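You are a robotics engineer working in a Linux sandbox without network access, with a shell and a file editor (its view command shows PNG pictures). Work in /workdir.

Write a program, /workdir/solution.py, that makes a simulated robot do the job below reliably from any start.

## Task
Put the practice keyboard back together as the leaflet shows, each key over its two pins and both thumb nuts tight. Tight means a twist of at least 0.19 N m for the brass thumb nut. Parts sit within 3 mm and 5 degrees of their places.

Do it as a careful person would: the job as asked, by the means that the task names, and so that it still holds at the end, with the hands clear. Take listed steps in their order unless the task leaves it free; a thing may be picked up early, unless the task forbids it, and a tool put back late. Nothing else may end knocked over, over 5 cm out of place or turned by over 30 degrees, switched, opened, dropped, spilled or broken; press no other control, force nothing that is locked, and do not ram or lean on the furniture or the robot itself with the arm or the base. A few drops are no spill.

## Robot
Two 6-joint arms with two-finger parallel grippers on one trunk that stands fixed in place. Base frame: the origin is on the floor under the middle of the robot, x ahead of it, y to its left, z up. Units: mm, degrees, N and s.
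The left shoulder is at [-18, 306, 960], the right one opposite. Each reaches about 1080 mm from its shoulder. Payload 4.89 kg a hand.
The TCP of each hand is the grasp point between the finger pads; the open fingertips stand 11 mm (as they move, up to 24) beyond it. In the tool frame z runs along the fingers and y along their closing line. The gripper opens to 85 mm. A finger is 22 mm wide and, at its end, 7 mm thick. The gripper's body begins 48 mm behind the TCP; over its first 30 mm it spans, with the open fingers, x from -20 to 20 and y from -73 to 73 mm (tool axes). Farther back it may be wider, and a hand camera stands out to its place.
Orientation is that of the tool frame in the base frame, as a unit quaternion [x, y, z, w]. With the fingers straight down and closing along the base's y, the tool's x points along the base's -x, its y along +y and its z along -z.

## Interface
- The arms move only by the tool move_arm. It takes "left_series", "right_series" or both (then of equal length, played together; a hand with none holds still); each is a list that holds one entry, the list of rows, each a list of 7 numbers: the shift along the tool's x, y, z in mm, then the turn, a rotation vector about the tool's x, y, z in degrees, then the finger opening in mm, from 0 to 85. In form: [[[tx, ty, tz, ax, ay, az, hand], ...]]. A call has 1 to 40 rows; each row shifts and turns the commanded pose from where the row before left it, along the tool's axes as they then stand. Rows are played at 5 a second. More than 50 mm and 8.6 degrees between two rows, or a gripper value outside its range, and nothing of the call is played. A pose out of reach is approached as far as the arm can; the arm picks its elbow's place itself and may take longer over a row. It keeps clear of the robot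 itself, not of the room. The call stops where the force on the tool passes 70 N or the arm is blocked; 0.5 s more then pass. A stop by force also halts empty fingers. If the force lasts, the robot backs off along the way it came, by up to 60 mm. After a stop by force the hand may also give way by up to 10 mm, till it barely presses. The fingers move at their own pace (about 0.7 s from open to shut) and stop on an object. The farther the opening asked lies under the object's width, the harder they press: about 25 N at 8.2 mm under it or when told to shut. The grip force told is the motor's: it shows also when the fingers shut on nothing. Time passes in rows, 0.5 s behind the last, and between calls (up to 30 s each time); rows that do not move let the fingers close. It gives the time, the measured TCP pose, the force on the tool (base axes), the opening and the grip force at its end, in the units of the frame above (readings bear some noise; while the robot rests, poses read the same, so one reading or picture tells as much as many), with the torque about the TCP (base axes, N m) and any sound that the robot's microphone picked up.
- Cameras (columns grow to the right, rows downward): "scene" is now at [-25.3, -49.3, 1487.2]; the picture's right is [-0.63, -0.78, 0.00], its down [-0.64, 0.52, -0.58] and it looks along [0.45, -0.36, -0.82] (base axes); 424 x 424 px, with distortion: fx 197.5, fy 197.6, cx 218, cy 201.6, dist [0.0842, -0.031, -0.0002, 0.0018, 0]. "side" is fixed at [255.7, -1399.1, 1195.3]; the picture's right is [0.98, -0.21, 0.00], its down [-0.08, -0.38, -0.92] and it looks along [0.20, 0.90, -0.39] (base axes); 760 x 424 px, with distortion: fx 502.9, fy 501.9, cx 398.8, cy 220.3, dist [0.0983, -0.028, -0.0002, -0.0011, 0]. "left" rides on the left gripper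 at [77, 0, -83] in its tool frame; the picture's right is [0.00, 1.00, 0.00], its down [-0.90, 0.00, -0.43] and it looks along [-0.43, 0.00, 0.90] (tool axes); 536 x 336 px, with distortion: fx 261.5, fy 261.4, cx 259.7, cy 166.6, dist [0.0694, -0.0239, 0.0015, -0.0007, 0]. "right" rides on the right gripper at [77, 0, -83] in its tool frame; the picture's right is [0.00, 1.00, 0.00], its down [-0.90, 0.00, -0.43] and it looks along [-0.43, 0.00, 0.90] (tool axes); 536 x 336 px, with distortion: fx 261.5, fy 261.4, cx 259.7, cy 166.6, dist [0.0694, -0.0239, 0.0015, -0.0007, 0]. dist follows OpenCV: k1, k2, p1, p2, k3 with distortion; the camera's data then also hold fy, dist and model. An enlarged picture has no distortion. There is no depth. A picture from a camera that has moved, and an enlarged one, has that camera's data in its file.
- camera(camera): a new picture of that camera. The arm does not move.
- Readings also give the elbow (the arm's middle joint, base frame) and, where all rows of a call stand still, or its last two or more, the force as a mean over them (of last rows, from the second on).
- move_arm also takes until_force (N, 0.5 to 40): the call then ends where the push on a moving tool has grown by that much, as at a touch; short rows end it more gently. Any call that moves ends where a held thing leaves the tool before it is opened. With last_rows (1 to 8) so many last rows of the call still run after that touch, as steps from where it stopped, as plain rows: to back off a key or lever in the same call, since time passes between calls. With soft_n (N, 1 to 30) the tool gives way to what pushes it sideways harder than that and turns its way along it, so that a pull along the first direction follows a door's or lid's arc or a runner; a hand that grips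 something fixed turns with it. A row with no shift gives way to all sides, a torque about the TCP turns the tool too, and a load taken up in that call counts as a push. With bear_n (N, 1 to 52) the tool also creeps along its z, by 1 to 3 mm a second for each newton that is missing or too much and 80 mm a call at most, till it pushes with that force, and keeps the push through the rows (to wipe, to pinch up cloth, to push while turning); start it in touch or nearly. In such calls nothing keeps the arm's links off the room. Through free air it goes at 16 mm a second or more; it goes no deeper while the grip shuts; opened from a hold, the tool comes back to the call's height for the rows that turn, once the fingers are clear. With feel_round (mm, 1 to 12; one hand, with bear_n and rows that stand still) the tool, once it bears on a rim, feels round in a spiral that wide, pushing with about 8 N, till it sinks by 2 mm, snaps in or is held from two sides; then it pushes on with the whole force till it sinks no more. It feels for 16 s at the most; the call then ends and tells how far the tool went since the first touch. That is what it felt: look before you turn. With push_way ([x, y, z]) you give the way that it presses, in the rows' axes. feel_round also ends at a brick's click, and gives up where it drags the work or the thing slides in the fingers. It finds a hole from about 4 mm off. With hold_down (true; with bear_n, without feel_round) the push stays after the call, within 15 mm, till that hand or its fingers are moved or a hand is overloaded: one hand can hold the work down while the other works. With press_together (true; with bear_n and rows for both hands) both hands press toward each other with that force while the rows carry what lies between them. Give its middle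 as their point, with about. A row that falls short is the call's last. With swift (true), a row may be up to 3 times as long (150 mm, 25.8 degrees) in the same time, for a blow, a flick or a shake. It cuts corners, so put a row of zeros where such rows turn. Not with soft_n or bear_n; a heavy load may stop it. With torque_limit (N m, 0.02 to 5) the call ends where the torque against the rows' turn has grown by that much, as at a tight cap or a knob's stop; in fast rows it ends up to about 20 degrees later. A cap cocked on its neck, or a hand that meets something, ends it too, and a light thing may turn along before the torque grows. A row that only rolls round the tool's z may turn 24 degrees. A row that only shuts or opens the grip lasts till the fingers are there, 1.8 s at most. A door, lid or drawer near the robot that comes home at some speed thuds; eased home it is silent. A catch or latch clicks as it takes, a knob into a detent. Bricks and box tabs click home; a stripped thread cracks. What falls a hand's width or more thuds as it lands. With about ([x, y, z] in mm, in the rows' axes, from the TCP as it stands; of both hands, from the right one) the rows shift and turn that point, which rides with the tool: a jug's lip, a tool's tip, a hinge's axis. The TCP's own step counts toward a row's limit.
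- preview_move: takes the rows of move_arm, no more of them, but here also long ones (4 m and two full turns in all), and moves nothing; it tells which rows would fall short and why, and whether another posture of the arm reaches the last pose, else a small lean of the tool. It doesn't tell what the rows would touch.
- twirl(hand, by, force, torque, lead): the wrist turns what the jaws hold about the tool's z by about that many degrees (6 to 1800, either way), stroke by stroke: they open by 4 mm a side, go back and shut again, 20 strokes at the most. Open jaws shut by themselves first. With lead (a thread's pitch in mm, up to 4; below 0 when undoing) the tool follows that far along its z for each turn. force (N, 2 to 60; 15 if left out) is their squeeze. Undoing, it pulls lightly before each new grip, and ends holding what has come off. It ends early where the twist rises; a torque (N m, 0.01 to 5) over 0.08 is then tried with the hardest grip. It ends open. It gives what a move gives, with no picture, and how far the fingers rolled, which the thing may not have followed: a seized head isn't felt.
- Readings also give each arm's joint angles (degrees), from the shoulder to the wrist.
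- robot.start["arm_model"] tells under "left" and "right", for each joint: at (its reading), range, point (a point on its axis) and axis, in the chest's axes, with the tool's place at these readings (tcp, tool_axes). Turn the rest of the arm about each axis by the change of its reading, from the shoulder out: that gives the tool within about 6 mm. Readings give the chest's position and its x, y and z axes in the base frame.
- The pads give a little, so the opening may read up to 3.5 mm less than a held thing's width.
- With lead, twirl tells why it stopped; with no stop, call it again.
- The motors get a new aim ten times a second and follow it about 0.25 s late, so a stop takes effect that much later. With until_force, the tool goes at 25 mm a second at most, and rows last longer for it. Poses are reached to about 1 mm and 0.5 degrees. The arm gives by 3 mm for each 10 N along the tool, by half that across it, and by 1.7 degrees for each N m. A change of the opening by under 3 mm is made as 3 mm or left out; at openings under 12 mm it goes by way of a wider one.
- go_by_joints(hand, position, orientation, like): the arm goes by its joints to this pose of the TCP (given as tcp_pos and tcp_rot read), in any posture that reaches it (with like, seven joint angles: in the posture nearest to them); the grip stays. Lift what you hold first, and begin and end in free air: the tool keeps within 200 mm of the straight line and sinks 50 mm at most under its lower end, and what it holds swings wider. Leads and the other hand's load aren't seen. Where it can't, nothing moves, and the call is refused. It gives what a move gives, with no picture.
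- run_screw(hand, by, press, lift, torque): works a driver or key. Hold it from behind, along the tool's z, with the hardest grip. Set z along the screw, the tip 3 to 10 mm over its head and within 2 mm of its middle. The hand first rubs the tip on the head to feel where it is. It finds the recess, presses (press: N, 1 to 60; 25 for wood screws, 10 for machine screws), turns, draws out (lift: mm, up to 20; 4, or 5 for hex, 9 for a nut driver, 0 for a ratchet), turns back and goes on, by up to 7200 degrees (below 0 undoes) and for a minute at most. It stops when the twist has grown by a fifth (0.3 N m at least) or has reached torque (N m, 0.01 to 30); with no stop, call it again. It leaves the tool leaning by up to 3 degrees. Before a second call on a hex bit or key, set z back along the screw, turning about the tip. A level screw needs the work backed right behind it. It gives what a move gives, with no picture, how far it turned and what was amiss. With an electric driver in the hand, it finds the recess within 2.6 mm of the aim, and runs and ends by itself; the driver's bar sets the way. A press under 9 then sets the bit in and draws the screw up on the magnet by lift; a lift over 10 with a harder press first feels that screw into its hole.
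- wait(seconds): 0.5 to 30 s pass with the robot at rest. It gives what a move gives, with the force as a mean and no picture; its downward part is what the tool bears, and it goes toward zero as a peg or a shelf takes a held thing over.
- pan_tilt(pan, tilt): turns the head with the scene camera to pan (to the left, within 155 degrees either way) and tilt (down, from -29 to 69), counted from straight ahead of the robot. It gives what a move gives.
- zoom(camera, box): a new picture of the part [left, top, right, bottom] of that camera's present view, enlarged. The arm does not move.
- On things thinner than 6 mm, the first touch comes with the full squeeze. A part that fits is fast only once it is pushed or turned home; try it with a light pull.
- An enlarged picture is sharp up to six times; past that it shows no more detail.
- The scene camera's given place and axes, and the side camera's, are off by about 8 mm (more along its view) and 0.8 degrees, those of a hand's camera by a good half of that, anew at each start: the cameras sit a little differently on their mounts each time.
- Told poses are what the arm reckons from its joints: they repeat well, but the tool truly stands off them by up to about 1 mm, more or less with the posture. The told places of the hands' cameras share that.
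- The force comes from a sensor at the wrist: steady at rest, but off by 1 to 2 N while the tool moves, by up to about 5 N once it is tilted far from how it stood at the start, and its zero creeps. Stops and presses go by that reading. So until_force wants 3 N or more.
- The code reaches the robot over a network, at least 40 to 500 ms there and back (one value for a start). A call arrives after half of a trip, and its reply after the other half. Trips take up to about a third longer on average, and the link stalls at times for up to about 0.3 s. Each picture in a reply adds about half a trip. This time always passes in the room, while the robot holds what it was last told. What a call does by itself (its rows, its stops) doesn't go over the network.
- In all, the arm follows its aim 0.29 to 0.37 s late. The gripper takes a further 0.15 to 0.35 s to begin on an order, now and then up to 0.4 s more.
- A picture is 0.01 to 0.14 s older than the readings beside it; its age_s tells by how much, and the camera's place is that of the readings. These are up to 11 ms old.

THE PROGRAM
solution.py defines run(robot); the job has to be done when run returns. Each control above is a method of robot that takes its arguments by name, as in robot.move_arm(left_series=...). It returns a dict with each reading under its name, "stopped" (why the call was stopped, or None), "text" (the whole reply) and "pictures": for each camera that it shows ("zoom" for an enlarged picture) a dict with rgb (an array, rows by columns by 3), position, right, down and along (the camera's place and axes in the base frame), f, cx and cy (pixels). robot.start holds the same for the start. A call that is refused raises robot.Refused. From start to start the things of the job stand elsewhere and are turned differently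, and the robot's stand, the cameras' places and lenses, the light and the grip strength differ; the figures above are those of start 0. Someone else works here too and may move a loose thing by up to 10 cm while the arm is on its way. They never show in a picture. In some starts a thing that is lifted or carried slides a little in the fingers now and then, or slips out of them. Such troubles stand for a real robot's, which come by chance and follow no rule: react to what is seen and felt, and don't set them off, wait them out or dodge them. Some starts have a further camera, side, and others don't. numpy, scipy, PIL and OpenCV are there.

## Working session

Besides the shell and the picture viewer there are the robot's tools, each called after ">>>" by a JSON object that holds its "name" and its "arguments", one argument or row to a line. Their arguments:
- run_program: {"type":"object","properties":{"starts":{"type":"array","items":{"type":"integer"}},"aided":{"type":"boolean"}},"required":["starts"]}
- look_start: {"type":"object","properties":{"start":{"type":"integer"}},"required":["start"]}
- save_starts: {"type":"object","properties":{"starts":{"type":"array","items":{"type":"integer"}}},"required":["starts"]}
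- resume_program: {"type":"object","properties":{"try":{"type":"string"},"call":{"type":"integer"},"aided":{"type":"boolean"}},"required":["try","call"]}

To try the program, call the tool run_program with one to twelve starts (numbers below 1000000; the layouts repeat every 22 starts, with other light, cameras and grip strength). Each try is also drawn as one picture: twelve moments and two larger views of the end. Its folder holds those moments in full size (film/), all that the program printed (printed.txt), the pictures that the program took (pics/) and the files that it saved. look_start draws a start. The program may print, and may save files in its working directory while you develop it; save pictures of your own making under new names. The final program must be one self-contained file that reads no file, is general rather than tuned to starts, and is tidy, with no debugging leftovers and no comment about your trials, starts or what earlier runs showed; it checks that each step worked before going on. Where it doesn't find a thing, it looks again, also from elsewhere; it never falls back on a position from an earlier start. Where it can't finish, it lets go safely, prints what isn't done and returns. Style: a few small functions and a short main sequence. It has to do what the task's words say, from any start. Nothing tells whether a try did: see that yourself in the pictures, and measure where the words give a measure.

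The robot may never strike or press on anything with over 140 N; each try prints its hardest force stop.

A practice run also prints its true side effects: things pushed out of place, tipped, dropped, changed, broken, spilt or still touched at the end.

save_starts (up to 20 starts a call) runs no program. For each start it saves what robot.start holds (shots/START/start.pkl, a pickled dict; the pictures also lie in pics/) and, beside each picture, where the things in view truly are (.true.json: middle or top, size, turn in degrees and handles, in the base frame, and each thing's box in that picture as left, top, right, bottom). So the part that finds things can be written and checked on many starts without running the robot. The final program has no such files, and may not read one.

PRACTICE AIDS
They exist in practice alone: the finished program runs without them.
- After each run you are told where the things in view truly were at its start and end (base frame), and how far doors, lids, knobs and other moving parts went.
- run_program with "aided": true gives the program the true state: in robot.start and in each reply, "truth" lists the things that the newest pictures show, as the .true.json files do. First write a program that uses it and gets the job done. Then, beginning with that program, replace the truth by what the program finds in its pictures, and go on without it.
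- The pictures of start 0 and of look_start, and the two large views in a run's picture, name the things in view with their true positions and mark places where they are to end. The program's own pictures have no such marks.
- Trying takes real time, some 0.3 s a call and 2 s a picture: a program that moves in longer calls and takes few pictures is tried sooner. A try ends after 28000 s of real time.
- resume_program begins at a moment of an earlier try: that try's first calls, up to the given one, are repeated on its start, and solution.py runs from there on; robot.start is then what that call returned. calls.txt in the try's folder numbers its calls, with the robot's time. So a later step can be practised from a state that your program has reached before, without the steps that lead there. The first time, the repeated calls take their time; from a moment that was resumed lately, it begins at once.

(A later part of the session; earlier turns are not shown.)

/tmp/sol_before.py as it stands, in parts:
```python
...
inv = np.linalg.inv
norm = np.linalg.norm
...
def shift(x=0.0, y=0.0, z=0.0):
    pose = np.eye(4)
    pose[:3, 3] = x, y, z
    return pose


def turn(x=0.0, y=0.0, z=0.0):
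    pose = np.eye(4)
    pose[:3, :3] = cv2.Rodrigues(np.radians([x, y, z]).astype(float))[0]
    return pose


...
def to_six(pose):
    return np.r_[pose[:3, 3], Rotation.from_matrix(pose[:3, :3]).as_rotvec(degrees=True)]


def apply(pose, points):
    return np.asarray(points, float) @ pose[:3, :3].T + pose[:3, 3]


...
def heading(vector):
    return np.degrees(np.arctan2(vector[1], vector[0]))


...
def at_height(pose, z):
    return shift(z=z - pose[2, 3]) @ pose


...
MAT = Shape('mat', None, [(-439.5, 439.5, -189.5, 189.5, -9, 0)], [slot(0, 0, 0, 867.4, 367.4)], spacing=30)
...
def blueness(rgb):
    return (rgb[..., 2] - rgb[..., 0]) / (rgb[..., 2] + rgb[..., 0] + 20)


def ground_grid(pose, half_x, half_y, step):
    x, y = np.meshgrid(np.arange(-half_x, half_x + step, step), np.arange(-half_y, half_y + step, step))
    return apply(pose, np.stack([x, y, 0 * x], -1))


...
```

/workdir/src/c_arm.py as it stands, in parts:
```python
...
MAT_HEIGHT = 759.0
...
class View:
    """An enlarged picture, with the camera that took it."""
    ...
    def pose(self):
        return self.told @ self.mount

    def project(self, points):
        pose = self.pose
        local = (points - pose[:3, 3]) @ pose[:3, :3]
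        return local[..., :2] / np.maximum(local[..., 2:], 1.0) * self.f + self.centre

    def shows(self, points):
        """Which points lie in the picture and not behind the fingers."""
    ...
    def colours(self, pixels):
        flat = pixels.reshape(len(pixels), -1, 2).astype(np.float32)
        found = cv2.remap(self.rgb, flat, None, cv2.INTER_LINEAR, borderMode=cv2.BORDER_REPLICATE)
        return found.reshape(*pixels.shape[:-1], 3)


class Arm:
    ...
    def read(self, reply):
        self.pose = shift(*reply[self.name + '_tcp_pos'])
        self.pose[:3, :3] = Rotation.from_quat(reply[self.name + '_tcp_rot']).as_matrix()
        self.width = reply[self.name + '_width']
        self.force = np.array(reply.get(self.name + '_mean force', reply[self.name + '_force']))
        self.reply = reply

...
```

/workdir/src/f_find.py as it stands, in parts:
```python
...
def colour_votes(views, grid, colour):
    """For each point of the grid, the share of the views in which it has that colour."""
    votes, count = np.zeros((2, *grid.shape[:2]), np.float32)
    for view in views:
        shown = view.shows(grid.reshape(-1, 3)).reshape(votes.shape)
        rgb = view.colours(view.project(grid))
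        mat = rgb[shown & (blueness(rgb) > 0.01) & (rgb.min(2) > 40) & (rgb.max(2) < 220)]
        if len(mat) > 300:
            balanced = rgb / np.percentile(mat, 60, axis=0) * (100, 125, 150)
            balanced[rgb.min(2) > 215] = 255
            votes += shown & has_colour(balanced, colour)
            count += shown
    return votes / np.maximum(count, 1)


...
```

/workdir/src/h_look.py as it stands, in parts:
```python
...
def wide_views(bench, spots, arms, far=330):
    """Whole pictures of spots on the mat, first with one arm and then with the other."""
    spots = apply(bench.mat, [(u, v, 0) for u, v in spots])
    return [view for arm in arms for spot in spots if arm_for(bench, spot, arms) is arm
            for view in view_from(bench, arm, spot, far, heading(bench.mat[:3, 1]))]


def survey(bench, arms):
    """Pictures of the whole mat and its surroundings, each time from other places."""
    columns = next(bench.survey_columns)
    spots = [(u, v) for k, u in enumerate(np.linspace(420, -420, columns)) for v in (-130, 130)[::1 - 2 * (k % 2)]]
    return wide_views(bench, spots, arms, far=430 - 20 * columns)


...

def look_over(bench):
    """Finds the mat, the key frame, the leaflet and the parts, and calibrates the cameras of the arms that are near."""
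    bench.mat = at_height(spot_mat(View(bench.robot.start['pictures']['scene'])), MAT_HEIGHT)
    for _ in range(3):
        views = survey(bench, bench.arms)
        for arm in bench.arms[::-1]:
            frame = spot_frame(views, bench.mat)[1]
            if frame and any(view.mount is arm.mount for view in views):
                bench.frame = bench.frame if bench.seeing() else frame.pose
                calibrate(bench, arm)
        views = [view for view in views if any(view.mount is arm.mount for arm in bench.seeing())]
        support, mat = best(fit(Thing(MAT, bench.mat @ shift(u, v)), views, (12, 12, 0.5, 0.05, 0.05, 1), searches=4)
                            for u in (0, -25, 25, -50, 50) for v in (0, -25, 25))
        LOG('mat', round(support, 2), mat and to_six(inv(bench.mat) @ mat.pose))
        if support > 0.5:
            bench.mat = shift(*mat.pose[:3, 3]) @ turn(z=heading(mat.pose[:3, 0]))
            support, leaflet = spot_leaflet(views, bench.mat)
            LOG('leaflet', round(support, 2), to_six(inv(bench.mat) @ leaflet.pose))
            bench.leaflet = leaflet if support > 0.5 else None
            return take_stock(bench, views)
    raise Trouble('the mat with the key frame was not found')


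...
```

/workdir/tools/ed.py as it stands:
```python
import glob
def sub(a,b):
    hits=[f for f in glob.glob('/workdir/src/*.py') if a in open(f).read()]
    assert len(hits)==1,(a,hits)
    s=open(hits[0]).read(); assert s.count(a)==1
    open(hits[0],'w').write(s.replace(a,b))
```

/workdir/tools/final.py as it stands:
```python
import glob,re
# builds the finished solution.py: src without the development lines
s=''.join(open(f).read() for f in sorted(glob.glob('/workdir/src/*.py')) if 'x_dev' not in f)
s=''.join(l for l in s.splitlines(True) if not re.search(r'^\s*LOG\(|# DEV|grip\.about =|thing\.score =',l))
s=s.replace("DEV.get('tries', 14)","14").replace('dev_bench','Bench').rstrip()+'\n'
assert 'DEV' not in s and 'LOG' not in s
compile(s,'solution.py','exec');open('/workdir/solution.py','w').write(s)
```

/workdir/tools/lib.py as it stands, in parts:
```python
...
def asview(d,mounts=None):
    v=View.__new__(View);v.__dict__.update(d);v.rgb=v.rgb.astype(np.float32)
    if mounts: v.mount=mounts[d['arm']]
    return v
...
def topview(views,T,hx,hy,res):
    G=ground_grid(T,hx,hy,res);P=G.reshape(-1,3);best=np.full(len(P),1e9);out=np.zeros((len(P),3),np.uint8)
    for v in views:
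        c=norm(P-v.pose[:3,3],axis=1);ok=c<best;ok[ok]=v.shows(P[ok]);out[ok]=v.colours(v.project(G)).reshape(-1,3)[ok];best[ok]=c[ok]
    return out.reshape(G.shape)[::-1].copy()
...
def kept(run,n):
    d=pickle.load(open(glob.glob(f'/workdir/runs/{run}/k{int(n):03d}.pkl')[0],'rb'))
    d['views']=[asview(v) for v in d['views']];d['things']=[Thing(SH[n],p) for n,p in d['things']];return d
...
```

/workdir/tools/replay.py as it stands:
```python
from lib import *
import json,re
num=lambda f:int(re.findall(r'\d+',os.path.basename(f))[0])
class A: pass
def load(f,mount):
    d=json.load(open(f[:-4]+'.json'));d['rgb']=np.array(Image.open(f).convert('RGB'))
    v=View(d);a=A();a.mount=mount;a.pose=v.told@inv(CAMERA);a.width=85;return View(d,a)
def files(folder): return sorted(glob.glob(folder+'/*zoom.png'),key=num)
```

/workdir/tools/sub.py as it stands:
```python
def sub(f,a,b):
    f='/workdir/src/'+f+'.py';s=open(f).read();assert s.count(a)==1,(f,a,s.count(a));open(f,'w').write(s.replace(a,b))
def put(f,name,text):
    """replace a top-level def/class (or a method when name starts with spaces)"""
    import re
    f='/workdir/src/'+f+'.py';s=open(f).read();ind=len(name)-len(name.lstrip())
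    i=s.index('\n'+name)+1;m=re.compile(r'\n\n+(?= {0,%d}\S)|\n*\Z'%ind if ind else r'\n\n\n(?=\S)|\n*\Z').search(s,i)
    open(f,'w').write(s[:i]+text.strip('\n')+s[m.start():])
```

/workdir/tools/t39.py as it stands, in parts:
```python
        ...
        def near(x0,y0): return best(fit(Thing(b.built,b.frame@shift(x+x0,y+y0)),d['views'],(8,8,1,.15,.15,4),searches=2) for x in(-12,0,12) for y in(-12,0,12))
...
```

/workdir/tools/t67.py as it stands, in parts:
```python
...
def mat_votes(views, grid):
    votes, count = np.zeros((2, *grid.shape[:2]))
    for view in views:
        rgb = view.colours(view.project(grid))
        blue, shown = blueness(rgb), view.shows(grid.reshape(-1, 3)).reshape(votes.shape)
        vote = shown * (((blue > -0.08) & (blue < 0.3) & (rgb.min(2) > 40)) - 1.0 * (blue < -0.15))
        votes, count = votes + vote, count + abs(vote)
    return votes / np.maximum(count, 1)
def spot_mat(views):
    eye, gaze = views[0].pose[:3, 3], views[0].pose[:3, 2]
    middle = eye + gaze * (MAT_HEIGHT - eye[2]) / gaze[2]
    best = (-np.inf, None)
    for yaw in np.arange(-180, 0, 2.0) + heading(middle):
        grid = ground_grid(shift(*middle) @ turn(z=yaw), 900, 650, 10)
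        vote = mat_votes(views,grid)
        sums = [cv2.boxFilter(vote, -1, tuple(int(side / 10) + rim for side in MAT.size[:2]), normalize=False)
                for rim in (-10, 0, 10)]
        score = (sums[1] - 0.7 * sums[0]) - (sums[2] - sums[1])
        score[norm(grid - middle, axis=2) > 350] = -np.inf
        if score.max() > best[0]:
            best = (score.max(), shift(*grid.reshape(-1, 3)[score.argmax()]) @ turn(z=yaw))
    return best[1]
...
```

>>> {"name": "run_program", "arguments": {
  "starts": [135,32,3,36,37,19,12,39],
  "aided": true
}}

```text
start 135: the program ran to its end; ended at 19 s after 11 calls; force stops 0; side effects: none; picture: runs/038_start135/film.png
truly, at the start (base frame, mm): key frame middle [512.0, -629.0, 798.0], turned -97.0 degrees; red dot key middle [283.0, -626.0, 769.0], turned 16.0 degrees; black key middle [340.0, -780.0, 775.0], turned -68.0 degrees; orange dot key middle [638.0, -407.0, 768.0], turned 98.0 degrees; black key middle [365.0, -852.0, 775.0], turned -101.0 degrees; yellow dot key middle [326.0, -222.0, 769.0], turned -108.0 degrees; green dot key middle [345.0, -579.0, 769.0], turned -3.0 degrees; black key middle [329.0, -926.0, 775.0], turned -90.0 degrees; teal dot key middle [530.0, -358.0, 769.0], turned -90.0 degrees; black key middle [329.0, -974.0, 775.0], turned -90.0 degrees; blue dot key middle [340.0, -302.0, 769.0], turned -90.0 degrees; black key middle [329.0, -1022.0, 775.0], turned -90.0 degrees; purple dot key middle [530.0, -470.0, 769.0], turned -90.0 degrees; wide red dot key middle [340.0, -414.0, 769.0], turned -90.0 degrees; contact strip middle [453.0, -974.0, 764.0], turned -82.0 degrees; cheek block middle [618.0, -303.0, 776.0], turned -96.0 degrees
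truly, at the end (base frame, mm): key frame middle [512.0, -629.0, 798.0], turned -97.0 degrees; red dot key middle [283.0, -626.0, 769.0], turned 16.0 degrees; black key middle [340.0, -780.0, 775.0], turned -68.0 degrees; orange dot key middle [638.0, -407.0, 768.0], turned 98.0 degrees; black key middle [365.0, -852.0, 775.0], turned -101.0 degrees; yellow dot key middle [326.0, -222.0, 769.0], turned -108.0 degrees; green dot key middle [345.0, -579.0, 769.0], turned -3.0 degrees; black key middle [329.0, -926.0, 775.0], turned -90.0 degrees; teal dot key middle [530.0, -358.0, 769.0], turned -90.0 degrees; black key middle [329.0, -974.0, 775.0], turned -90.0 degrees; blue dot key middle [340.0, -302.0, 769.0], turned -90.0 degrees; black key middle [329.0, -1022.0, 775.0], turned -90.0 degrees; purple dot key middle [530.0, -470.0, 769.0], turned -90.0 degrees; wide red dot key middle [340.0, -414.0, 769.0], turned -90.0 degrees; contact strip middle [453.0, -974.0, 764.0], turned -82.0 degrees; cheek block middle [618.0, -303.0, 776.0], turned -96.0 degrees
[[111.0, -670.0, 1189.0], [336.0, -380.0, 1186.0], [583.0, -161.0, 1185.0]]

start 32: the program ran to its end; ended at 20 s after 11 calls; force stops 0; side effects: none; picture: runs/038_start32/film.png
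truly, at the start (base frame, mm): key frame middle [453.0, -666.0, 798.0], turned 0.0 degrees; red dot key middle [340.0, -308.0, 769.0], turned -90.0 degrees; black key middle [329.0, -780.0, 775.0], turned -90.0 degrees; orange dot key middle [530.0, -364.0, 769.0], turned -90.0 degrees; black key middle [329.0, -828.0, 775.0], turned -90.0 degrees; yellow dot key middle [340.0, -196.0, 769.0], turned -90.0 degrees; green dot key middle [253.0, -546.0, 769.0], turned -164.0 degrees; black key middle [329.0, -876.0, 775.0], turned -90.0 degrees; teal dot key middle [516.0, -142.0, 760.0], turned 96.0 degrees; black key middle [329.0, -924.0, 775.0], turned -90.0 degrees; blue dot key middle [340.0, -252.0, 769.0], turned -90.0 degrees; black key middle [315.0, -981.0, 775.0], turned 69.0 degrees; purple dot key middle [530.0, -420.0, 769.0], turned -90.0 degrees; wide red dot key middle [340.0, -364.0, 769.0], turned -90.0 degrees; contact strip middle [447.0, -903.0, 764.0], turned 102.0 degrees; cheek block middle [530.0, -252.0, 776.0], turned -90.0 degrees
truly, at the end (base frame, mm): key frame middle [453.0, -666.0, 798.0], turned 0.0 degrees; red dot key middle [340.0, -308.0, 769.0], turned -90.0 degrees; black key middle [329.0, -780.0, 775.0], turned -90.0 degrees; orange dot key middle [530.0, -364.0, 769.0], turned -90.0 degrees; black key middle [329.0, -828.0, 775.0], turned -90.0 degrees; yellow dot key middle [340.0, -196.0, 769.0], turned -90.0 degrees; green dot key middle [253.0, -546.0, 769.0], turned -164.0 degrees; black key middle [329.0, -876.0, 775.0], turned -90.0 degrees; teal dot key middle [516.0, -142.0, 760.0], turned 96.0 degrees; black key middle [329.0, -924.0, 775.0], turned -90.0 degrees; blue dot key middle [340.0, -252.0,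 769.0], turned -90.0 degrees; black key middle [315.0, -981.0, 775.0], turned 69.0 degrees; purple dot key middle [530.0, -420.0, 769.0], turned -90.0 degrees; wide red dot key middle [340.0, -364.0, 769.0], turned -90.0 degrees; contact strip middle [447.0, -903.0, 764.0], turned 102.0 degrees; cheek block middle [530.0, -252.0, 776.0], turned -90.0 degrees
[[69.0, -646.0, 1186.0], [341.0, -416.0, 1186.0], [596.0, -206.0, 1186.0]]

start 3: the program ran to its end; ended at 19 s after 11 calls; force stops 0; side effects: none; picture: runs/038_start3/film.png
truly, at the start (base frame, mm): key frame middle [512.0, -629.0, 798.0], turned -97.0 degrees; red dot key middle [283.0, -626.0, 769.0], turned 16.0 degrees; black key middle [340.0, -780.0, 775.0], turned -68.0 degrees; orange dot key middle [638.0, -407.0, 768.0], turned 98.0 degrees; black key middle [365.0, -852.0, 775.0], turned -101.0 degrees; yellow dot key middle [326.0, -222.0, 769.0], turned -108.0 degrees; green dot key middle [345.0, -579.0, 769.0], turned -3.0 degrees; black key middle [329.0, -926.0, 775.0], turned -90.0 degrees; teal dot key middle [530.0, -358.0, 769.0], turned -90.0 degrees; black key middle [329.0, -974.0, 775.0], turned -90.0 degrees; blue dot key middle [340.0, -302.0, 769.0], turned -90.0 degrees; black key middle [329.0, -1022.0, 775.0], turned -90.0 degrees; purple dot key middle [530.0, -470.0, 769.0], turned -90.0 degrees; wide red dot key middle [340.0, -414.0, 769.0], turned -90.0 degrees; contact strip middle [453.0, -974.0, 764.0], turned -82.0 degrees; cheek block middle [618.0, -303.0, 776.0], turned -96.0 degrees
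truly, at the end (base frame, mm): key frame middle [512.0, -629.0, 798.0], turned -97.0 degrees; red dot key middle [283.0, -626.0, 769.0], turned 16.0 degrees; black key middle [340.0, -780.0, 775.0], turned -68.0 degrees; orange dot key middle [638.0, -407.0, 768.0], turned 98.0 degrees; black key middle [365.0, -852.0, 775.0], turned -101.0 degrees; yellow dot key middle [326.0, -222.0, 769.0], turned -108.0 degrees; green dot key middle [345.0, -579.0, 769.0], turned -3.0 degrees; black key middle [329.0, -926.0, 775.0], turned -90.0 degrees; teal dot key middle [530.0, -358.0, 769.0], turned -90.0 degrees; black key middle [329.0, -974.0, 775.0], turned -90.0 degrees; blue dot key middle [340.0, -302.0, 769.0], turned -90.0 degrees; black key middle [329.0, -1022.0, 775.0], turned -90.0 degrees; purple dot key middle [530.0, -470.0, 769.0], turned -90.0 degrees; wide red dot key middle [340.0, -414.0, 769.0], turned -90.0 degrees; contact strip middle [453.0, -974.0, 764.0], turned -82.0 degrees; cheek block middle [618.0, -303.0, 776.0], turned -96.0 degrees
[[92.0, -627.0, 1188.0], [310.0, -328.0, 1186.0], [550.0, -102.0, 1186.0]]

start 36: the program ran to its end; ended at 19 s after 13 calls; force stops 0; side effects: none; picture: runs/038_start36/film.png
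truly, at the start (base frame, mm): key frame middle [662.0, -11.0, 798.0], turned 35.0 degrees; red dot key middle [423.0, 129.0, 769.0], turned -45.0 degrees; black key middle [706.0, -151.0, 775.0], turned 139.0 degrees; orange dot key middle [597.0, 223.0, 769.0], turned -45.0 degrees; black key middle [780.0, -229.0, 775.0], turned 92.0 degrees; yellow dot key middle [288.0, 233.0, 761.0], turned -168.0 degrees; green dot key middle [502.0, 49.0, 769.0], turned -45.0 degrees; black key middle [817.0, -281.0, 775.0], turned -45.0 degrees; teal dot key middle [557.0, 263.0, 769.0], turned -45.0 degrees; black key middle [850.0, -315.0, 775.0], turned -45.0 degrees; blue dot key middle [383.0, 168.0, 769.0], turned -45.0 degrees; black key middle [884.0, -349.0, 775.0], turned -45.0 degrees; purple dot key middle [636.0, 184.0, 769.0], turned -45.0 degrees; wide red dot key middle [462.0, 89.0, 769.0], turned -45.0 degrees; contact strip middle [974.0, -279.0, 764.0], turned 124.0 degrees; cheek block middle [518.0, 303.0, 776.0], turned -45.0 degrees
truly, at the end (base frame, mm): key frame middle [662.0, -11.0, 798.0], turned 35.0 degrees; red dot key middle [423.0, 129.0, 769.0], turned -45.0 degrees; black key middle [706.0, -151.0, 775.0], turned 139.0 degrees; orange dot key middle [597.0, 223.0, 769.0], turned -45.0 degrees; black key middle [780.0, -229.0, 775.0], turned 92.0 degrees; yellow dot key middle [288.0, 233.0, 761.0], turned -168.0 degrees; green dot key middle [502.0, 49.0, 769.0], turned -45.0 degrees; black key middle [817.0, -281.0, 775.0], turned -45.0 degrees; teal dot key middle [557.0, 263.0, 769.0], turned -45.0 degrees; black key middle [850.0, -315.0, 775.0], turned -45.0 degrees; blue dot key middle [383.0, 168.0, 769.0], turned -45.0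 degrees; black key middle [884.0, -349.0, 775.0], turned -45.0 degrees; purple dot key middle [636.0, 184.0, 769.0], turned -45.0 degrees; wide red dot key middle [462.0, 89.0, 769.0], turned -45.0 degrees; contact strip middle [974.0, -279.0, 764.0], turned 124.0 degrees; cheek block middle [518.0, 303.0, 776.0], turned -45.0 degrees
[[453.0, -332.0, 1186.0], [453.0, -2.0, 1186.0], [456.0, 328.0, 1186.0]]

start 37: the program ran to its end; ended at 22 s after 13 calls; force stops 0; side effects: none; picture: runs/038_start37/film.png
truly, at the start (base frame, mm): key frame middle [676.0, 11.0, 798.0], turned 142.0 degrees; red dot key middle [423.0, 199.0, 769.0], turned -45.0 degrees; black key middle [749.0, -142.0, 775.0], turned -45.0 degrees; orange dot key middle [597.0, 294.0, 769.0], turned -45.0 degrees; black key middle [773.0, -171.0, 775.0], turned 129.0 degrees; yellow dot key middle [325.0, 262.0, 769.0], turned 131.0 degrees; green dot key middle [527.0, -29.0, 769.0], turned -136.0 degrees; black key middle [817.0, -210.0, 775.0], turned -45.0 degrees; teal dot key middle [557.0, 334.0, 769.0], turned -45.0 degrees; black key middle [850.0, -244.0, 775.0], turned -45.0 degrees; blue dot key middle [383.0, 239.0, 769.0], turned -45.0 degrees; black key middle [893.0, -320.0, 775.0], turned 162.0 degrees; purple dot key middle [636.0, 255.0, 769.0], turned -45.0 degrees; wide red dot key middle [462.0, 160.0, 769.0], turned -45.0 degrees; contact strip middle [912.0, -134.0, 764.0], turned -45.0 degrees; cheek block middle [571.0, 433.0, 776.0], turned 146.0 degrees
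truly, at the end (base frame, mm): key frame middle [676.0, 11.0, 798.0], turned 142.0 degrees; red dot key middle [423.0, 199.0, 769.0], turned -45.0 degrees; black key middle [749.0, -142.0, 775.0], turned -45.0 degrees; orange dot key middle [597.0, 294.0, 769.0], turned -45.0 degrees; black key middle [773.0, -171.0, 775.0], turned 129.0 degrees; yellow dot key middle [325.0, 262.0, 769.0], turned 131.0 degrees; green dot key middle [527.0, -29.0, 769.0], turned -136.0 degrees; black key middle [817.0, -210.0, 775.0], turned -45.0 degrees; teal dot key middle [557.0, 334.0, 769.0], turned -45.0 degrees; black key middle [850.0, -244.0, 775.0], turned -45.0 degrees; blue dot key middle [383.0, 239.0, 769.0], turned -45.0 degrees; black key middle [893.0, -320.0, 775.0], turned 162.0 degrees; purple dot key middle [636.0, 255.0, 769.0], turned -45.0 degrees; wide red dot key middle [462.0, 160.0, 769.0], turned -45.0 degrees; contact strip middle [912.0, -134.0, 764.0], turned -45.0 degrees; cheek block middle [571.0, 433.0, 776.0], turned 146.0 degrees
[[650.0, -279.0, 1185.0], [624.0, 50.0, 1186.0], [598.0, 379.0, 1186.0]]

start 19: the program ran to its end; ended at 20 s after 11 calls; force stops 0; side effects: none; picture: runs/038_start19/film.png
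truly, at the start (base frame, mm): key frame middle [433.0, -600.0, 798.0], turned -90.0 degrees; red dot key middle [340.0, -308.0, 769.0], turned -90.0 degrees; black key middle [329.0, -780.0, 775.0], turned -90.0 degrees; orange dot key middle [663.0, -357.0, 766.0], turned -80.0 degrees; black key middle [329.0, -828.0, 775.0], turned -90.0 degrees; yellow dot key middle [340.0, -196.0, 769.0], turned -90.0 degrees; green dot key middle [332.0, -243.0, 769.0], turned -90.0 degrees; black key middle [350.0, -892.0, 775.0], turned -87.0 degrees; teal dot key middle [530.0, -308.0, 769.0], turned -90.0 degrees; black key middle [329.0, -924.0, 775.0], turned -90.0 degrees; blue dot key middle [278.0, -554.0, 769.0], turned -11.0 degrees; black key middle [379.0, -1002.0, 775.0], turned 162.0 degrees; purple dot key middle [530.0, -420.0, 769.0], turned -90.0 degrees; wide red dot key middle [340.0, -364.0, 769.0], turned -90.0 degrees; contact strip middle [450.0, -890.0, 764.0], turned -90.0 degrees; cheek block middle [530.0, -252.0, 776.0], turned -90.0 degrees
truly, at the end (base frame, mm): key frame middle [433.0, -600.0, 798.0], turned -90.0 degrees; red dot key middle [340.0, -308.0, 769.0], turned -90.0 degrees; black key middle [329.0, -780.0, 775.0], turned -90.0 degrees; orange dot key middle [663.0, -357.0, 766.0], turned -80.0 degrees; black key middle [329.0, -828.0, 775.0], turned -90.0 degrees; yellow dot key middle [340.0, -196.0, 769.0], turned -90.0 degrees; green dot key middle [332.0, -243.0, 769.0], turned -90.0 degrees; black key middle [350.0, -892.0, 775.0], turned -87.0 degrees; teal dot key middle [530.0, -308.0, 769.0], turned -90.0 degrees; black key middle [329.0, -924.0, 775.0], turned -90.0 degrees; blue dot key middle [278.0, -554.0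, 769.0], turned -11.0 degrees; black key middle [379.0, -1002.0, 775.0], turned 162.0 degrees; purple dot key middle [530.0, -420.0, 769.0], turned -90.0 degrees; wide red dot key middle [340.0, -364.0, 769.0], turned -90.0 degrees; contact strip middle [450.0, -890.0, 764.0], turned -90.0 degrees; cheek block middle [530.0, -252.0, 776.0], turned -90.0 degrees
[[82.0, -631.0, 1186.0], [345.0, -391.0, 1186.0], [592.0, -173.0, 1186.0]]

start 12: the program ran to its end; ended at 26 s after 13 calls; force stops 0; side effects: none; picture: runs/038_start12/film.png
truly, at the start (base frame, mm): key frame middle [656.0, -133.0, 798.0], turned -129.0 degrees; red dot key middle [458.0, 23.0, 769.0], turned -45.0 degrees; black key middle [806.0, -268.0, 775.0], turned -51.0 degrees; orange dot key middle [632.0, 117.0, 769.0], turned -45.0 degrees; black key middle [836.0, -335.0, 775.0], turned 149.0 degrees; yellow dot key middle [379.0, 102.0, 769.0], turned -45.0 degrees; green dot key middle [537.0, -57.0, 769.0], turned -45.0 degrees; black key middle [852.0, -387.0, 775.0], turned -45.0 degrees; teal dot key middle [593.0, 157.0, 769.0], turned -45.0 degrees; black key middle [886.0, -421.0, 775.0], turned -45.0 degrees; blue dot key middle [419.0, 62.0, 769.0], turned -45.0 degrees; black key middle [905.0, -518.0, 775.0], turned 95.0 degrees; purple dot key middle [717.0, 151.0, 769.0], turned -44.0 degrees; wide red dot key middle [498.0, -17.0, 769.0], turned -45.0 degrees; contact strip middle [957.0, -182.0, 764.0], turned -88.0 degrees; cheek block middle [549.0, 235.0, 776.0], turned -59.0 degrees
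truly, at the end (base frame, mm): key frame middle [656.0, -133.0, 798.0], turned -129.0 degrees; red dot key middle [458.0, 23.0, 769.0], turned -45.0 degrees; black key middle [806.0, -268.0, 775.0], turned -51.0 degrees; orange dot key middle [632.0, 117.0, 769.0], turned -45.0 degrees; black key middle [836.0, -335.0, 775.0], turned 149.0 degrees; yellow dot key middle [379.0, 102.0, 769.0], turned -45.0 degrees; green dot key middle [537.0, -57.0, 769.0], turned -45.0 degrees; black key middle [852.0, -387.0, 775.0], turned -45.0 degrees; teal dot key middle [593.0, 157.0, 769.0], turned -45.0 degrees; black key middle [886.0, -421.0, 775.0], turned -45.0 degrees; blue dot key middle [419.0, 62.0, 769.0], turned -45.0 degrees; black key middle [905.0, -518.0, 775.0], turned 95.0 degrees; purple dot key middle [717.0, 151.0, 769.0], turned -44.0 degrees; wide red dot key middle [498.0, -17.0, 769.0], turned -45.0 degrees; contact strip middle [957.0, -182.0, 764.0], turned -88.0 degrees; cheek block middle [549.0, 235.0, 776.0], turned -59.0 degrees
[[508.0, -326.0, 1186.0], [505.0, 4.0, 1186.0], [502.0, 334.0, 1186.0]]

start 39: the program ran to its end; ended at 22 s after 11 calls; force stops 0; side effects: none; picture: runs/038_start39/film.png
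truly, at the start (base frame, mm): key frame middle [433.0, -550.0, 798.0], turned -90.0 degrees; red dot key middle [340.0, -258.0, 769.0], turned -90.0 degrees; black key middle [309.0, -731.0, 775.0], turned 88.0 degrees; orange dot key middle [530.0, -314.0, 769.0], turned -90.0 degrees; black key middle [329.0, -778.0, 775.0], turned -90.0 degrees; yellow dot key middle [340.0, -146.0, 769.0], turned -90.0 degrees; green dot key middle [340.0, -370.0, 769.0], turned -90.0 degrees; black key middle [329.0, -826.0, 775.0], turned -90.0 degrees; teal dot key middle [530.0, -258.0, 769.0], turned -90.0 degrees; black key middle [329.0, -874.0, 775.0], turned -90.0 degrees; blue dot key middle [340.0, -202.0, 769.0], turned -90.0 degrees; black key middle [401.0, -1022.0, 756.0], turned 94.0 degrees; purple dot key middle [530.0, -370.0, 769.0], turned -90.0 degrees; wide red dot key middle [340.0, -314.0, 769.0], turned -90.0 degrees; contact strip middle [450.0, -840.0, 764.0], turned -90.0 degrees; cheek block middle [530.0, -202.0, 776.0], turned -90.0 degrees
truly, at the end (base frame, mm): key frame middle [433.0, -550.0, 798.0], turned -90.0 degrees; red dot key middle [340.0, -258.0, 769.0], turned -90.0 degrees; black key middle [309.0, -731.0, 775.0], turned 88.0 degrees; orange dot key middle [530.0, -314.0, 769.0], turned -90.0 degrees; black key middle [329.0, -778.0, 775.0], turned -90.0 degrees; yellow dot key middle [340.0, -146.0, 769.0], turned -90.0 degrees; green dot key middle [340.0, -370.0, 769.0], turned -90.0 degrees; black key middle [329.0, -826.0, 775.0], turned -90.0 degrees; teal dot key middle [530.0, -258.0, 769.0], turned -90.0 degrees; black key middle [329.0, -874.0, 775.0], turned -90.0 degrees; blue dot key middle [340.0, -202.0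, 769.0], turned -90.0 degrees; black key middle [401.0, -1022.0, 756.0], turned 94.0 degrees; purple dot key middle [530.0, -370.0, 769.0], turned -90.0 degrees; wide red dot key middle [340.0, -314.0, 769.0], turned -90.0 degrees; contact strip middle [450.0, -840.0, 764.0], turned -90.0 degrees; cheek block middle [530.0, -202.0, 776.0], turned -90.0 degrees
[[-10.0, -607.0, 1187.0], [258.0, -328.0, 1185.0], [518.0, -124.0, 1186.0]]
```

```bash
cd /workdir && python tools/final.py; cd tools && cat > t68.py <<'EOF'
from t67 import *
true={i:pickle.load(open(f'/workdir/cal/{i}.pkl','rb'))['matfit'] for i in range(22)}
def spot(views,middle):
    best = (-np.inf, None)
    for yaw in np.arange(-180, 0, 2.0) + heading(middle):
        grid = ground_grid(shift(*middle) @ turn(z=yaw), 900, 650, 10)
        vote = mat_votes(views,grid)
        sums = [cv2.boxFilter(vote, -1, tuple(int(side / 10) + rim for side in MAT.size[:2]), normalize=False)
                for rim in (-10, 0, 10)]
        score = (sums[1] - 0.7 * sums[0]) - (sums[2] - sums[1])
        score[norm(grid - middle, axis=2) > 380] = -np.inf
        if score.max() > best[0]:
            best = (score.max(), shift(*grid.reshape(-1, 3)[score.argmax()]) @ turn(z=yaw))
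    return best
ims=[]
for f in sorted(glob.glob('/workdir/runs/038_*/over.pkl')):
    n=int(f.split('start')[1].split('/')[0]);T=true[n%22];V=[asview(d) for d in pickle.load(open(f,'rb'))]
    eye, gaze = V[0].pose[:3, 3], V[0].pose[:3, 2];middle = eye + gaze * (MAT_HEIGHT - eye[2]) / gaze[2]
    G=ground_grid(T,400,160,10)
    print(n,[(round(s),to_six(inv(T)@m)[[0,1,5]].round().tolist()) for s,m in (spot(V[:1],middle),spot(V[1:],middle),spot(V,middle))],[round(float(np.median(blueness(v.colours(v.project(G)))[v.shows(G.reshape(-1,3)).reshape(G.shape[:2])])),2) for v in V])
    G=ground_grid(T,800,550,8)
    ims+=[topview(V[1:],T,800,550,8),np.dstack([mat_votes(V[1:],G)[::-1]*127+128]*3)]
grid(ims,8,'/workdir/view/ov.png')
EOF
python t68.py
```

```text
12 [(2131, [9.0, -19.0, -3.0]), (1987, [-2.0, -2.0, -1.0]), (2180, [8.0, -2.0, -1.0])] [0.02, 0.06, 0.01, 0.02]
135 [(1224, [-128.0, -234.0, -59.0]), (1866, [-13.0, 10.0, -1.0]), (1719, [-3.0, 10.0, -1.0])] [0.13, 0.13, 0.12, 0.15]
19 [(1633, [-22.0, -25.0, -3.0]), (1837, [-3.0, -0.0, -1.0]), (1875, [-13.0, -0.0, -1.0])] [-0.0, -0.05, 0.01, -0.01]
3 [(1549, [4.0, 14.0, -1.0]), (1796, [4.0, -6.0, -1.0]), (1653, [4.0, -6.0, -1.0])] [0.03, 0.14, 0.14, 0.16]
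32 [(1396, [-235.0, -233.0, -99.0]), (1715, [4.0, 3.0, -1.0]), (1855, [14.0, 3.0, -1.0])] [-0.02, -0.02, 0.03, 0.04]
36 [(1916, [-54.0, 20.0, 1.0]), (1974, [-40.0, -4.0, -1.0]), (2064, [-44.0, 0.0, 1.0])] [0.01, 0.1, 0.1, 0.04]
37 [(1739, [-25.0, 28.0, 2.0]), (1532, [6.0, -2.0, -0.0]), (1736, [-23.0, 9.0, -2.0])] [-0.01, 0.03, -0.05, -0.05]
39 [(1829, [-4.0, 22.0, 0.0]), (1938, [6.0, 3.0, 0.0]), (1892, [-4.0, 12.0, 0.0])] [0.0, 0.08, 0.14, 0.11]
```

View /workdir/view/ov.png

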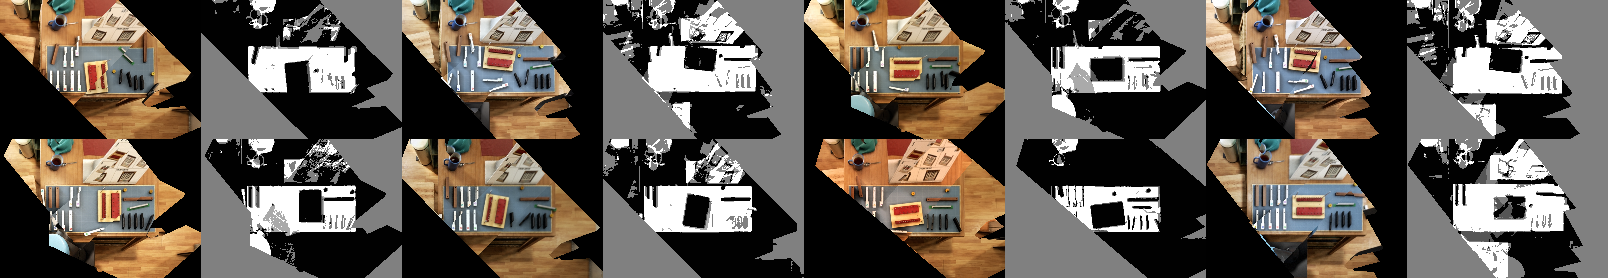

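```bash
cd /workdir/tools && cat > t69.py <<'EOF'
from replay import *
R=[]
for f in sorted(sum((glob.glob(f'/workdir/runs/0{n}_*/k001.pkl') for n in (21,25,29,33,34)),[])):
    run=f.split('/')[-2];d=kept(run,1);T=d['state']['mat']
    G=ground_grid(T@shift(0,65,8),500,280,2.5);on=(abs(apply(inv(T),G)[...,:2])<(430,180)).all(2)
    for k,v in enumerate(d['views']):
        rgb=v.colours(v.project(G));sh=v.shows(G.reshape(-1,3)).reshape(on.shape);b=blueness(rgb);mid=sh&(rgb.min(2)>40)&(rgb.max(2)<220)
        R.append((round(float(np.percentile(b[mid&on],65)),3),int((mid&(b>.01)).sum()),int(sh.sum()),round(float(np.percentile(b[mid],80)),3),round(float(np.percentile(blueness(v.rgb),10)),2),run,k))
R.sort();print(len(R));[print(r) for r in R[:8]+R[-2:]];print(sorted(r[1] for r in R)[:10]);print(np.percentile([r[3] for r in R],[0,1,5,50]))
EOF
python t69.py
```

```text
520
(-0.024, 27, 20262, -0.034, -0.52, '033_start90', 9)
(-0.011, 1292, 43622, -0.006, -0.58, '033_start79', 6)
(-0.009, 1277, 27947, -0.005, -0.54, '033_start90', 8)
(-0.007, 1296, 30902, -0.004, -0.55, '033_start79', 0)
(-0.005, 277, 22138, -0.01, -0.5, '033_start79', 1)
(-0.005, 306, 39252, -0.004, -0.49, '033_start79', 5)
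(-0.001, 1635, 30515, -0.006, -0.5, '033_start90', 7)
(0.001, 3140, 48391, 0.005, -0.59, '033_start79', 4)
(0.207, 6480, 20331, 0.191, -0.34, '029_start68', 9)
(0.213, 14099, 30457, 0.215, -0.34, '029_start68', 8)
[27, 277, 306, 1277, 1292, 1296, 1635, 1977, 2377, 3140]
[-0.06 -0.01  0.03  0.08]
```

```bash
cd /workdir/tools && cat > e1.py <<'EOF'
from ed import *
from sub import put
f=[f for f in glob.glob('/workdir/src/*.py') if 'def spot_mat' in open(f).read()][0].split('/')[-1][:-3]
put(f,'def spot_mat','''
def spot_mat(views, near):
    """The mat is the rectangle that is much bluer than the wood round it. Its y points away from the robot."""
    woods, scored = [np.percentile(blueness(view.rgb), 10) for view in views], []
    for yaw in np.arange(-90, 90, 2.0):
        grid = ground_grid(near @ turn(z=yaw), 900, 650, 10)
        votes = []
        for view, wood in zip(views, woods):
            rgb = view.colours(view.project(grid))
            blue, shown = blueness(rgb) - wood, view.shows(grid.reshape(-1, 3)).reshape(grid.shape[:2])
            votes.append(shown * (((blue > 0.38) & (blue < 0.75) & (rgb.min(2) > 40)) - 1.0 * (blue < 0.3)))
        vote = np.sum(votes, 0) / np.maximum(np.count_nonzero(votes, axis=0), 1)
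        sums = [cv2.boxFilter(vote, -1, tuple(int(side / 10) + rim for side in MAT.size[:2]), normalize=False)
                for rim in (-10, 0, 10)]
        score = (sums[1] - 0.7 * sums[0]) - (sums[2] - sums[1])
        score[norm(grid - near[:3, 3], axis=2) > 400] = -np.inf
        scored.append((score.max(), shift(*grid.reshape(-1, 3)[score.argmax()] - near[:3, 3]) @ near @ turn(z=yaw)))
    return best(scored)[1]
''')
sub('''        mat = rgb[shown & (blueness(rgb) > 0.01) & (rgb.min(2) > 40) & (rgb.max(2) < 220)]
        if len(mat) > 300:
''','''        lit = rgb[shown & (rgb.min(2) > 40) & (rgb.max(2) < 220)]
        if len(lit) > 1000:
            mat = lit[blueness(lit) > min(0.01, np.percentile(blueness(lit), 90) - 0.05)]
''')
sub('''    bench.mat = at_height(spot_mat(View(bench.robot.start['pictures']['scene'])), MAT_HEIGHT)
    for _ in range(3):
        views = survey(bench, bench.arms)
''','''    overview = [View(bench.robot.start['pictures']['scene'])]
    bench.mat = looked_at(overview[0])
    for far in (540, 600, 480):
        overview += wide_views(bench, [(330, 0), (0, 60), (-330, 0)], bench.arms, far)
        bench.mat = spot_mat(overview, looked_at(overview[0]))
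        views = survey(bench, bench.arms)
        overview += views
''')
sub('''def look_over(bench):
    """Finds''','''def looked_at(view):
    """A level pose where a camera's axis meets the table, with its y away from the robot."""
    eye, gaze = view.pose[:3, 3], view.pose[:3, 2]
    point = eye + gaze * (MAT_HEIGHT - eye[2]) / gaze[2]
    return shift(*point) @ turn(z=heading(point) - 90)


def look_over(bench):
    """Finds''')
sub("for u in (0, -25, 25, -50, 50) for v in (0, -25, 25))","for u in range(-75, 76, 25) for v in (0, -25, 25))")
EOF
python e1.py; cat > t70.py <<'EOF'
from replay import *
true={i:pickle.load(open(f'/workdir/cal/{i}.pkl','rb'))['matfit'] for i in range(22)}
for f in sorted(glob.glob('/workdir/runs/038_*/over.pkl')):
    n=int(f.split('start')[1].split('/')[0]);T=true[n%22];V=[asview(d) for d in pickle.load(open(f,'rb'))]
    print(n,[to_six(inv(T)@spot_mat(v,looked_at(V[0]))).round()[[0,1,2,5]].tolist() for v in (V[1:],V)])
for n in sorted(map(int,os.listdir('/workdir/shots'))):
    v=View(pickle.load(open(f'/workdir/shots/{n}/start.pkl','rb'))['pictures']['scene']);e=to_six(inv(true[n%22])@spot_mat([v],looked_at(v)))[[0,1,5]]
    if (abs(e)>(50,30,3)).any(): print('scene only',n,e.round())
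EOF
python t70.py
```

```text
12 [[8.0, -2.0, 1.0, -1.0], [8.0, -2.0, 1.0, -1.0]]
135 [[-13.0, 10.0, -0.0, -1.0], [-3.0, 10.0, -0.0, -1.0]]
19 [[-3.0, -0.0, 0.0, -1.0], [-13.0, -0.0, 0.0, -1.0]]
3 [[4.0, -6.0, -0.0, -1.0], [4.0, -6.0, -0.0, -1.0]]
32 [[2.0, -2.0, -2.0, 1.0], [4.0, 3.0, -2.0, -1.0]]
36 [[-40.0, -4.0, 1.0, -1.0], [-44.0, 0.0, 1.0, 1.0]]
37 [[6.0, -2.0, 0.0, -0.0], [-3.0, 8.0, 0.0, -2.0]]
39 [[6.0, 3.0, -1.0, 0.0], [6.0, 13.0, -1.0, 0.0]]
scene only 36 [-54.  20.   1.]
scene only 135 [-128. -234.  -59.]
scene only 227 [54. 12. -0.]
```

```bash
cd /workdir/tools && (python t63.py 0 > /tmp/r0.txt 2>&1 & python t63.py 1 > /tmp/r1.txt 2>&1; wait); cat /tmp/r0.txt /tmp/r1.txt | grep -v ^same | grep -vE "033_start74|025_start52"; cat /tmp/r?.txt | grep -c ^same
```

```text
93 jobs
93 jobs
DIFF 033_start90 1 10 19 12 old: [('cheek block', 0.0, [426, 312, 761], -90)] new: [('cheek block', 0.77, [426, 312, 761], 90)]
87
```

```bash
cd /workdir && grep -n "LOG(" src/[a-w]*.py | sed 's/^src.//' | cut -c1-110 | sed 's/  */ /g'; python - <<'EOF'
import glob,re,collections
D=collections.defaultdict(list)
for f in sum((glob.glob(f'/workdir/runs/0{n}_*/log.txt') for n in (29,33,34)),[]):
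    for l in open(f):
        m=re.match(r'\[.*?\] +([a-z]+(?: [a-z]+)?) ([0-9]\.[0-9]+) ?([a-z ]*)',l)
        if m: D[m[1]+(' '+m[3].strip()[-7:] if m[1]=='close' else '')].append(float(m[2]))
for k,v in D.items(): v.sort();print(k,len(v),v[:14],'med',v[len(v)//2])
EOF
```

```text
c_arm.py:141: LOG(' no way', text[-150:])
h_look.py:86: LOG('calibrate', arm.name, len(views), agreeing, to_six(arm.mount), to_six(pose))
h_look.py:97: LOG('gone', thing.shape.name)
h_look.py:99: LOG('sought', len(bench.missing()))
h_look.py:101: LOG('stock', len(bench.loose) + len(bench.seated), keep=views)
h_look.py:136: LOG('mat', round(support, 2), mat and to_six(inv(bench.mat) @ mat.pose))
h_look.py:140: LOG('leaflet', round(support, 2), to_six(inv(bench.mat) @ leaflet.pose))
h_look.py:163: LOG('close', round(score, 2), seen.shape.name, to_six(inv(thing.pose) @ seen.pose), 'at', ap
h_look.py:195: LOG(' frame', round(support, 2), to_six(inv(bench.frame) @ seen.pose))
h_look.py:212: LOG('seek', round(support, 2), to_six(inv(bench.frame) @ seen.pose), keep=views)
h_look.py:247: LOG(' held', round(score, 2), round(scored[0][0], 2), to_six(inv(gripped.pose) @ thing.pos
i_act.py:18: LOG(' down', to_six(inv(goal) @ arm.pose))
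i_act.py:23: LOG(' closed', arm.width, arm.force)
i_act.py:40: LOG('pregrasp', arm.name, grip.about, play, round(support, 2), to_six(inv(part.pose) @ seen.po
i_act.py:57: LOG('put down', to_six(inv(goal) @ arm.pose), apply(inv(bench.mat), part.middle))
i_act.py:90: LOG('drag', to_six(inv(start) @ arm.pose), arm.force)
i_act.py:92: LOG('dragged', to_six(inv(end) @ arm.pose), arm.force)
i_act.py:151: LOG('TROUBLE', trouble, [apply(inv(bench.frame), a.pose[:3, 3]) for a in bench.arms i
i_act.py:167: LOG(' miss', abs(miss).max(0))
i_act.py:183: LOG('lowered', round(low_enough - arm.pose[2, 3], 1), 'drop', drop, arm.force)
i_act.py:186: LOG('felt', round(low_enough - arm.pose[2, 3], 1))
i_act.py:211: LOG('seated', round(support, 2), to_six(off), abs(miss).max(0), shape is BLACK and is_bare(be
i_act.py:256: LOG(' nut', round(support, 2), nut.pose[2, 3].round(1), to_six(inv(bench.frame) @ seen.pose)
i_act.py:275: LOG('TWIST', round(greatest, 3), round(zero, 3), arm.reply[arm.name + '_gripper_force'], np.a
i_act.py:284: LOG('TWIRL', arm.reply['fingers rolled'])
mat 30 [0.77, 0.79, 0.8, 0.8, 0.8, 0.8, 0.81, 0.81, 0.81, 0.82, 0.82, 0.83, 0.83, 0.83] med 0.84
close t strip 41 [0.94, 0.97, 0.99, 0.99, 1.02, 1.03, 1.04, 1.04, 1.05, 1.05, 1.05, 1.06, 1.07, 1.07] med 1.09
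held 2009 [0.42, 0.43, 0.45, 0.45, 0.46, 0.47, 0.47, 0.47, 0.47, 0.47, 0.47, 0.48, 0.48, 0.48] med 0.75
frame 2811 [0.52, 0.53, 0.54, 0.57, 0.57, 0.57, 0.57, 0.58, 0.58, 0.58, 0.58, 0.58, 0.58, 0.58] med 0.77
lowered 542 [0.1, 0.2, 0.3, 0.4, 0.5, 0.5, 0.6, 0.6, 0.7, 0.7, 0.7, 0.7, 0.8, 0.8] med 4.3
seated 575 [0.21, 0.24, 0.26, 0.27, 0.27, 0.28, 0.34, 0.35, 0.56, 0.59, 0.62, 0.63, 0.63, 0.64] med 0.81
close dot key 259 [0.88, 0.89, 0.9, 0.9, 0.91, 0.93, 0.94, 0.95, 0.95, 0.95, 0.96, 0.97, 0.97, 0.98] med 1.12
close ack key 156 [0.63, 0.66, 0.67, 0.68, 0.69, 0.69, 0.69, 0.69, 0.7, 0.71, 0.71, 0.71, 0.72, 0.72] med 0.79
close k block 68 [0.84, 0.89, 0.93, 0.94, 0.95, 0.95, 0.95, 0.97, 0.98, 0.98, 0.98, 0.98, 0.98, 0.99] med 1.03
close rail 44 [0.16, 0.22, 0.32, 0.33, 0.42, 0.56, 0.6, 0.61, 0.61, 0.62, 0.94, 0.97, 1.0, 1.0] med 1.07
close umb nut 102 [0.13, 0.71, 0.75, 0.76, 0.77, 0.77, 0.78, 0.78, 0.78, 0.78, 0.79, 0.79, 0.79, 0.79] med 0.83
felt 25 [0.1, 1.8, 2.6, 2.6, 2.7, 3.6, 3.8, 4.0, 4.2, 4.3, 4.4, 4.5, 4.5, 4.7] med 4.5
nut 235 [0.53, 0.59, 0.6, 0.61, 0.61, 0.61, 0.62, 0.62, 0.62, 0.63, 0.63, 0.63, 0.63, 0.63] med 0.72
seek 46 [0.64, 0.67, 0.69, 0.69, 0.73, 0.74, 0.74, 0.74, 0.74, 0.74, 0.74, 0.75, 0.76, 0.76] med 0.77
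closed 3 [0.0, 0.0, 0.0] med 0.0
leaflet 6 [0.83, 0.85, 0.89, 0.89, 0.9, 0.9] med 0.89
```

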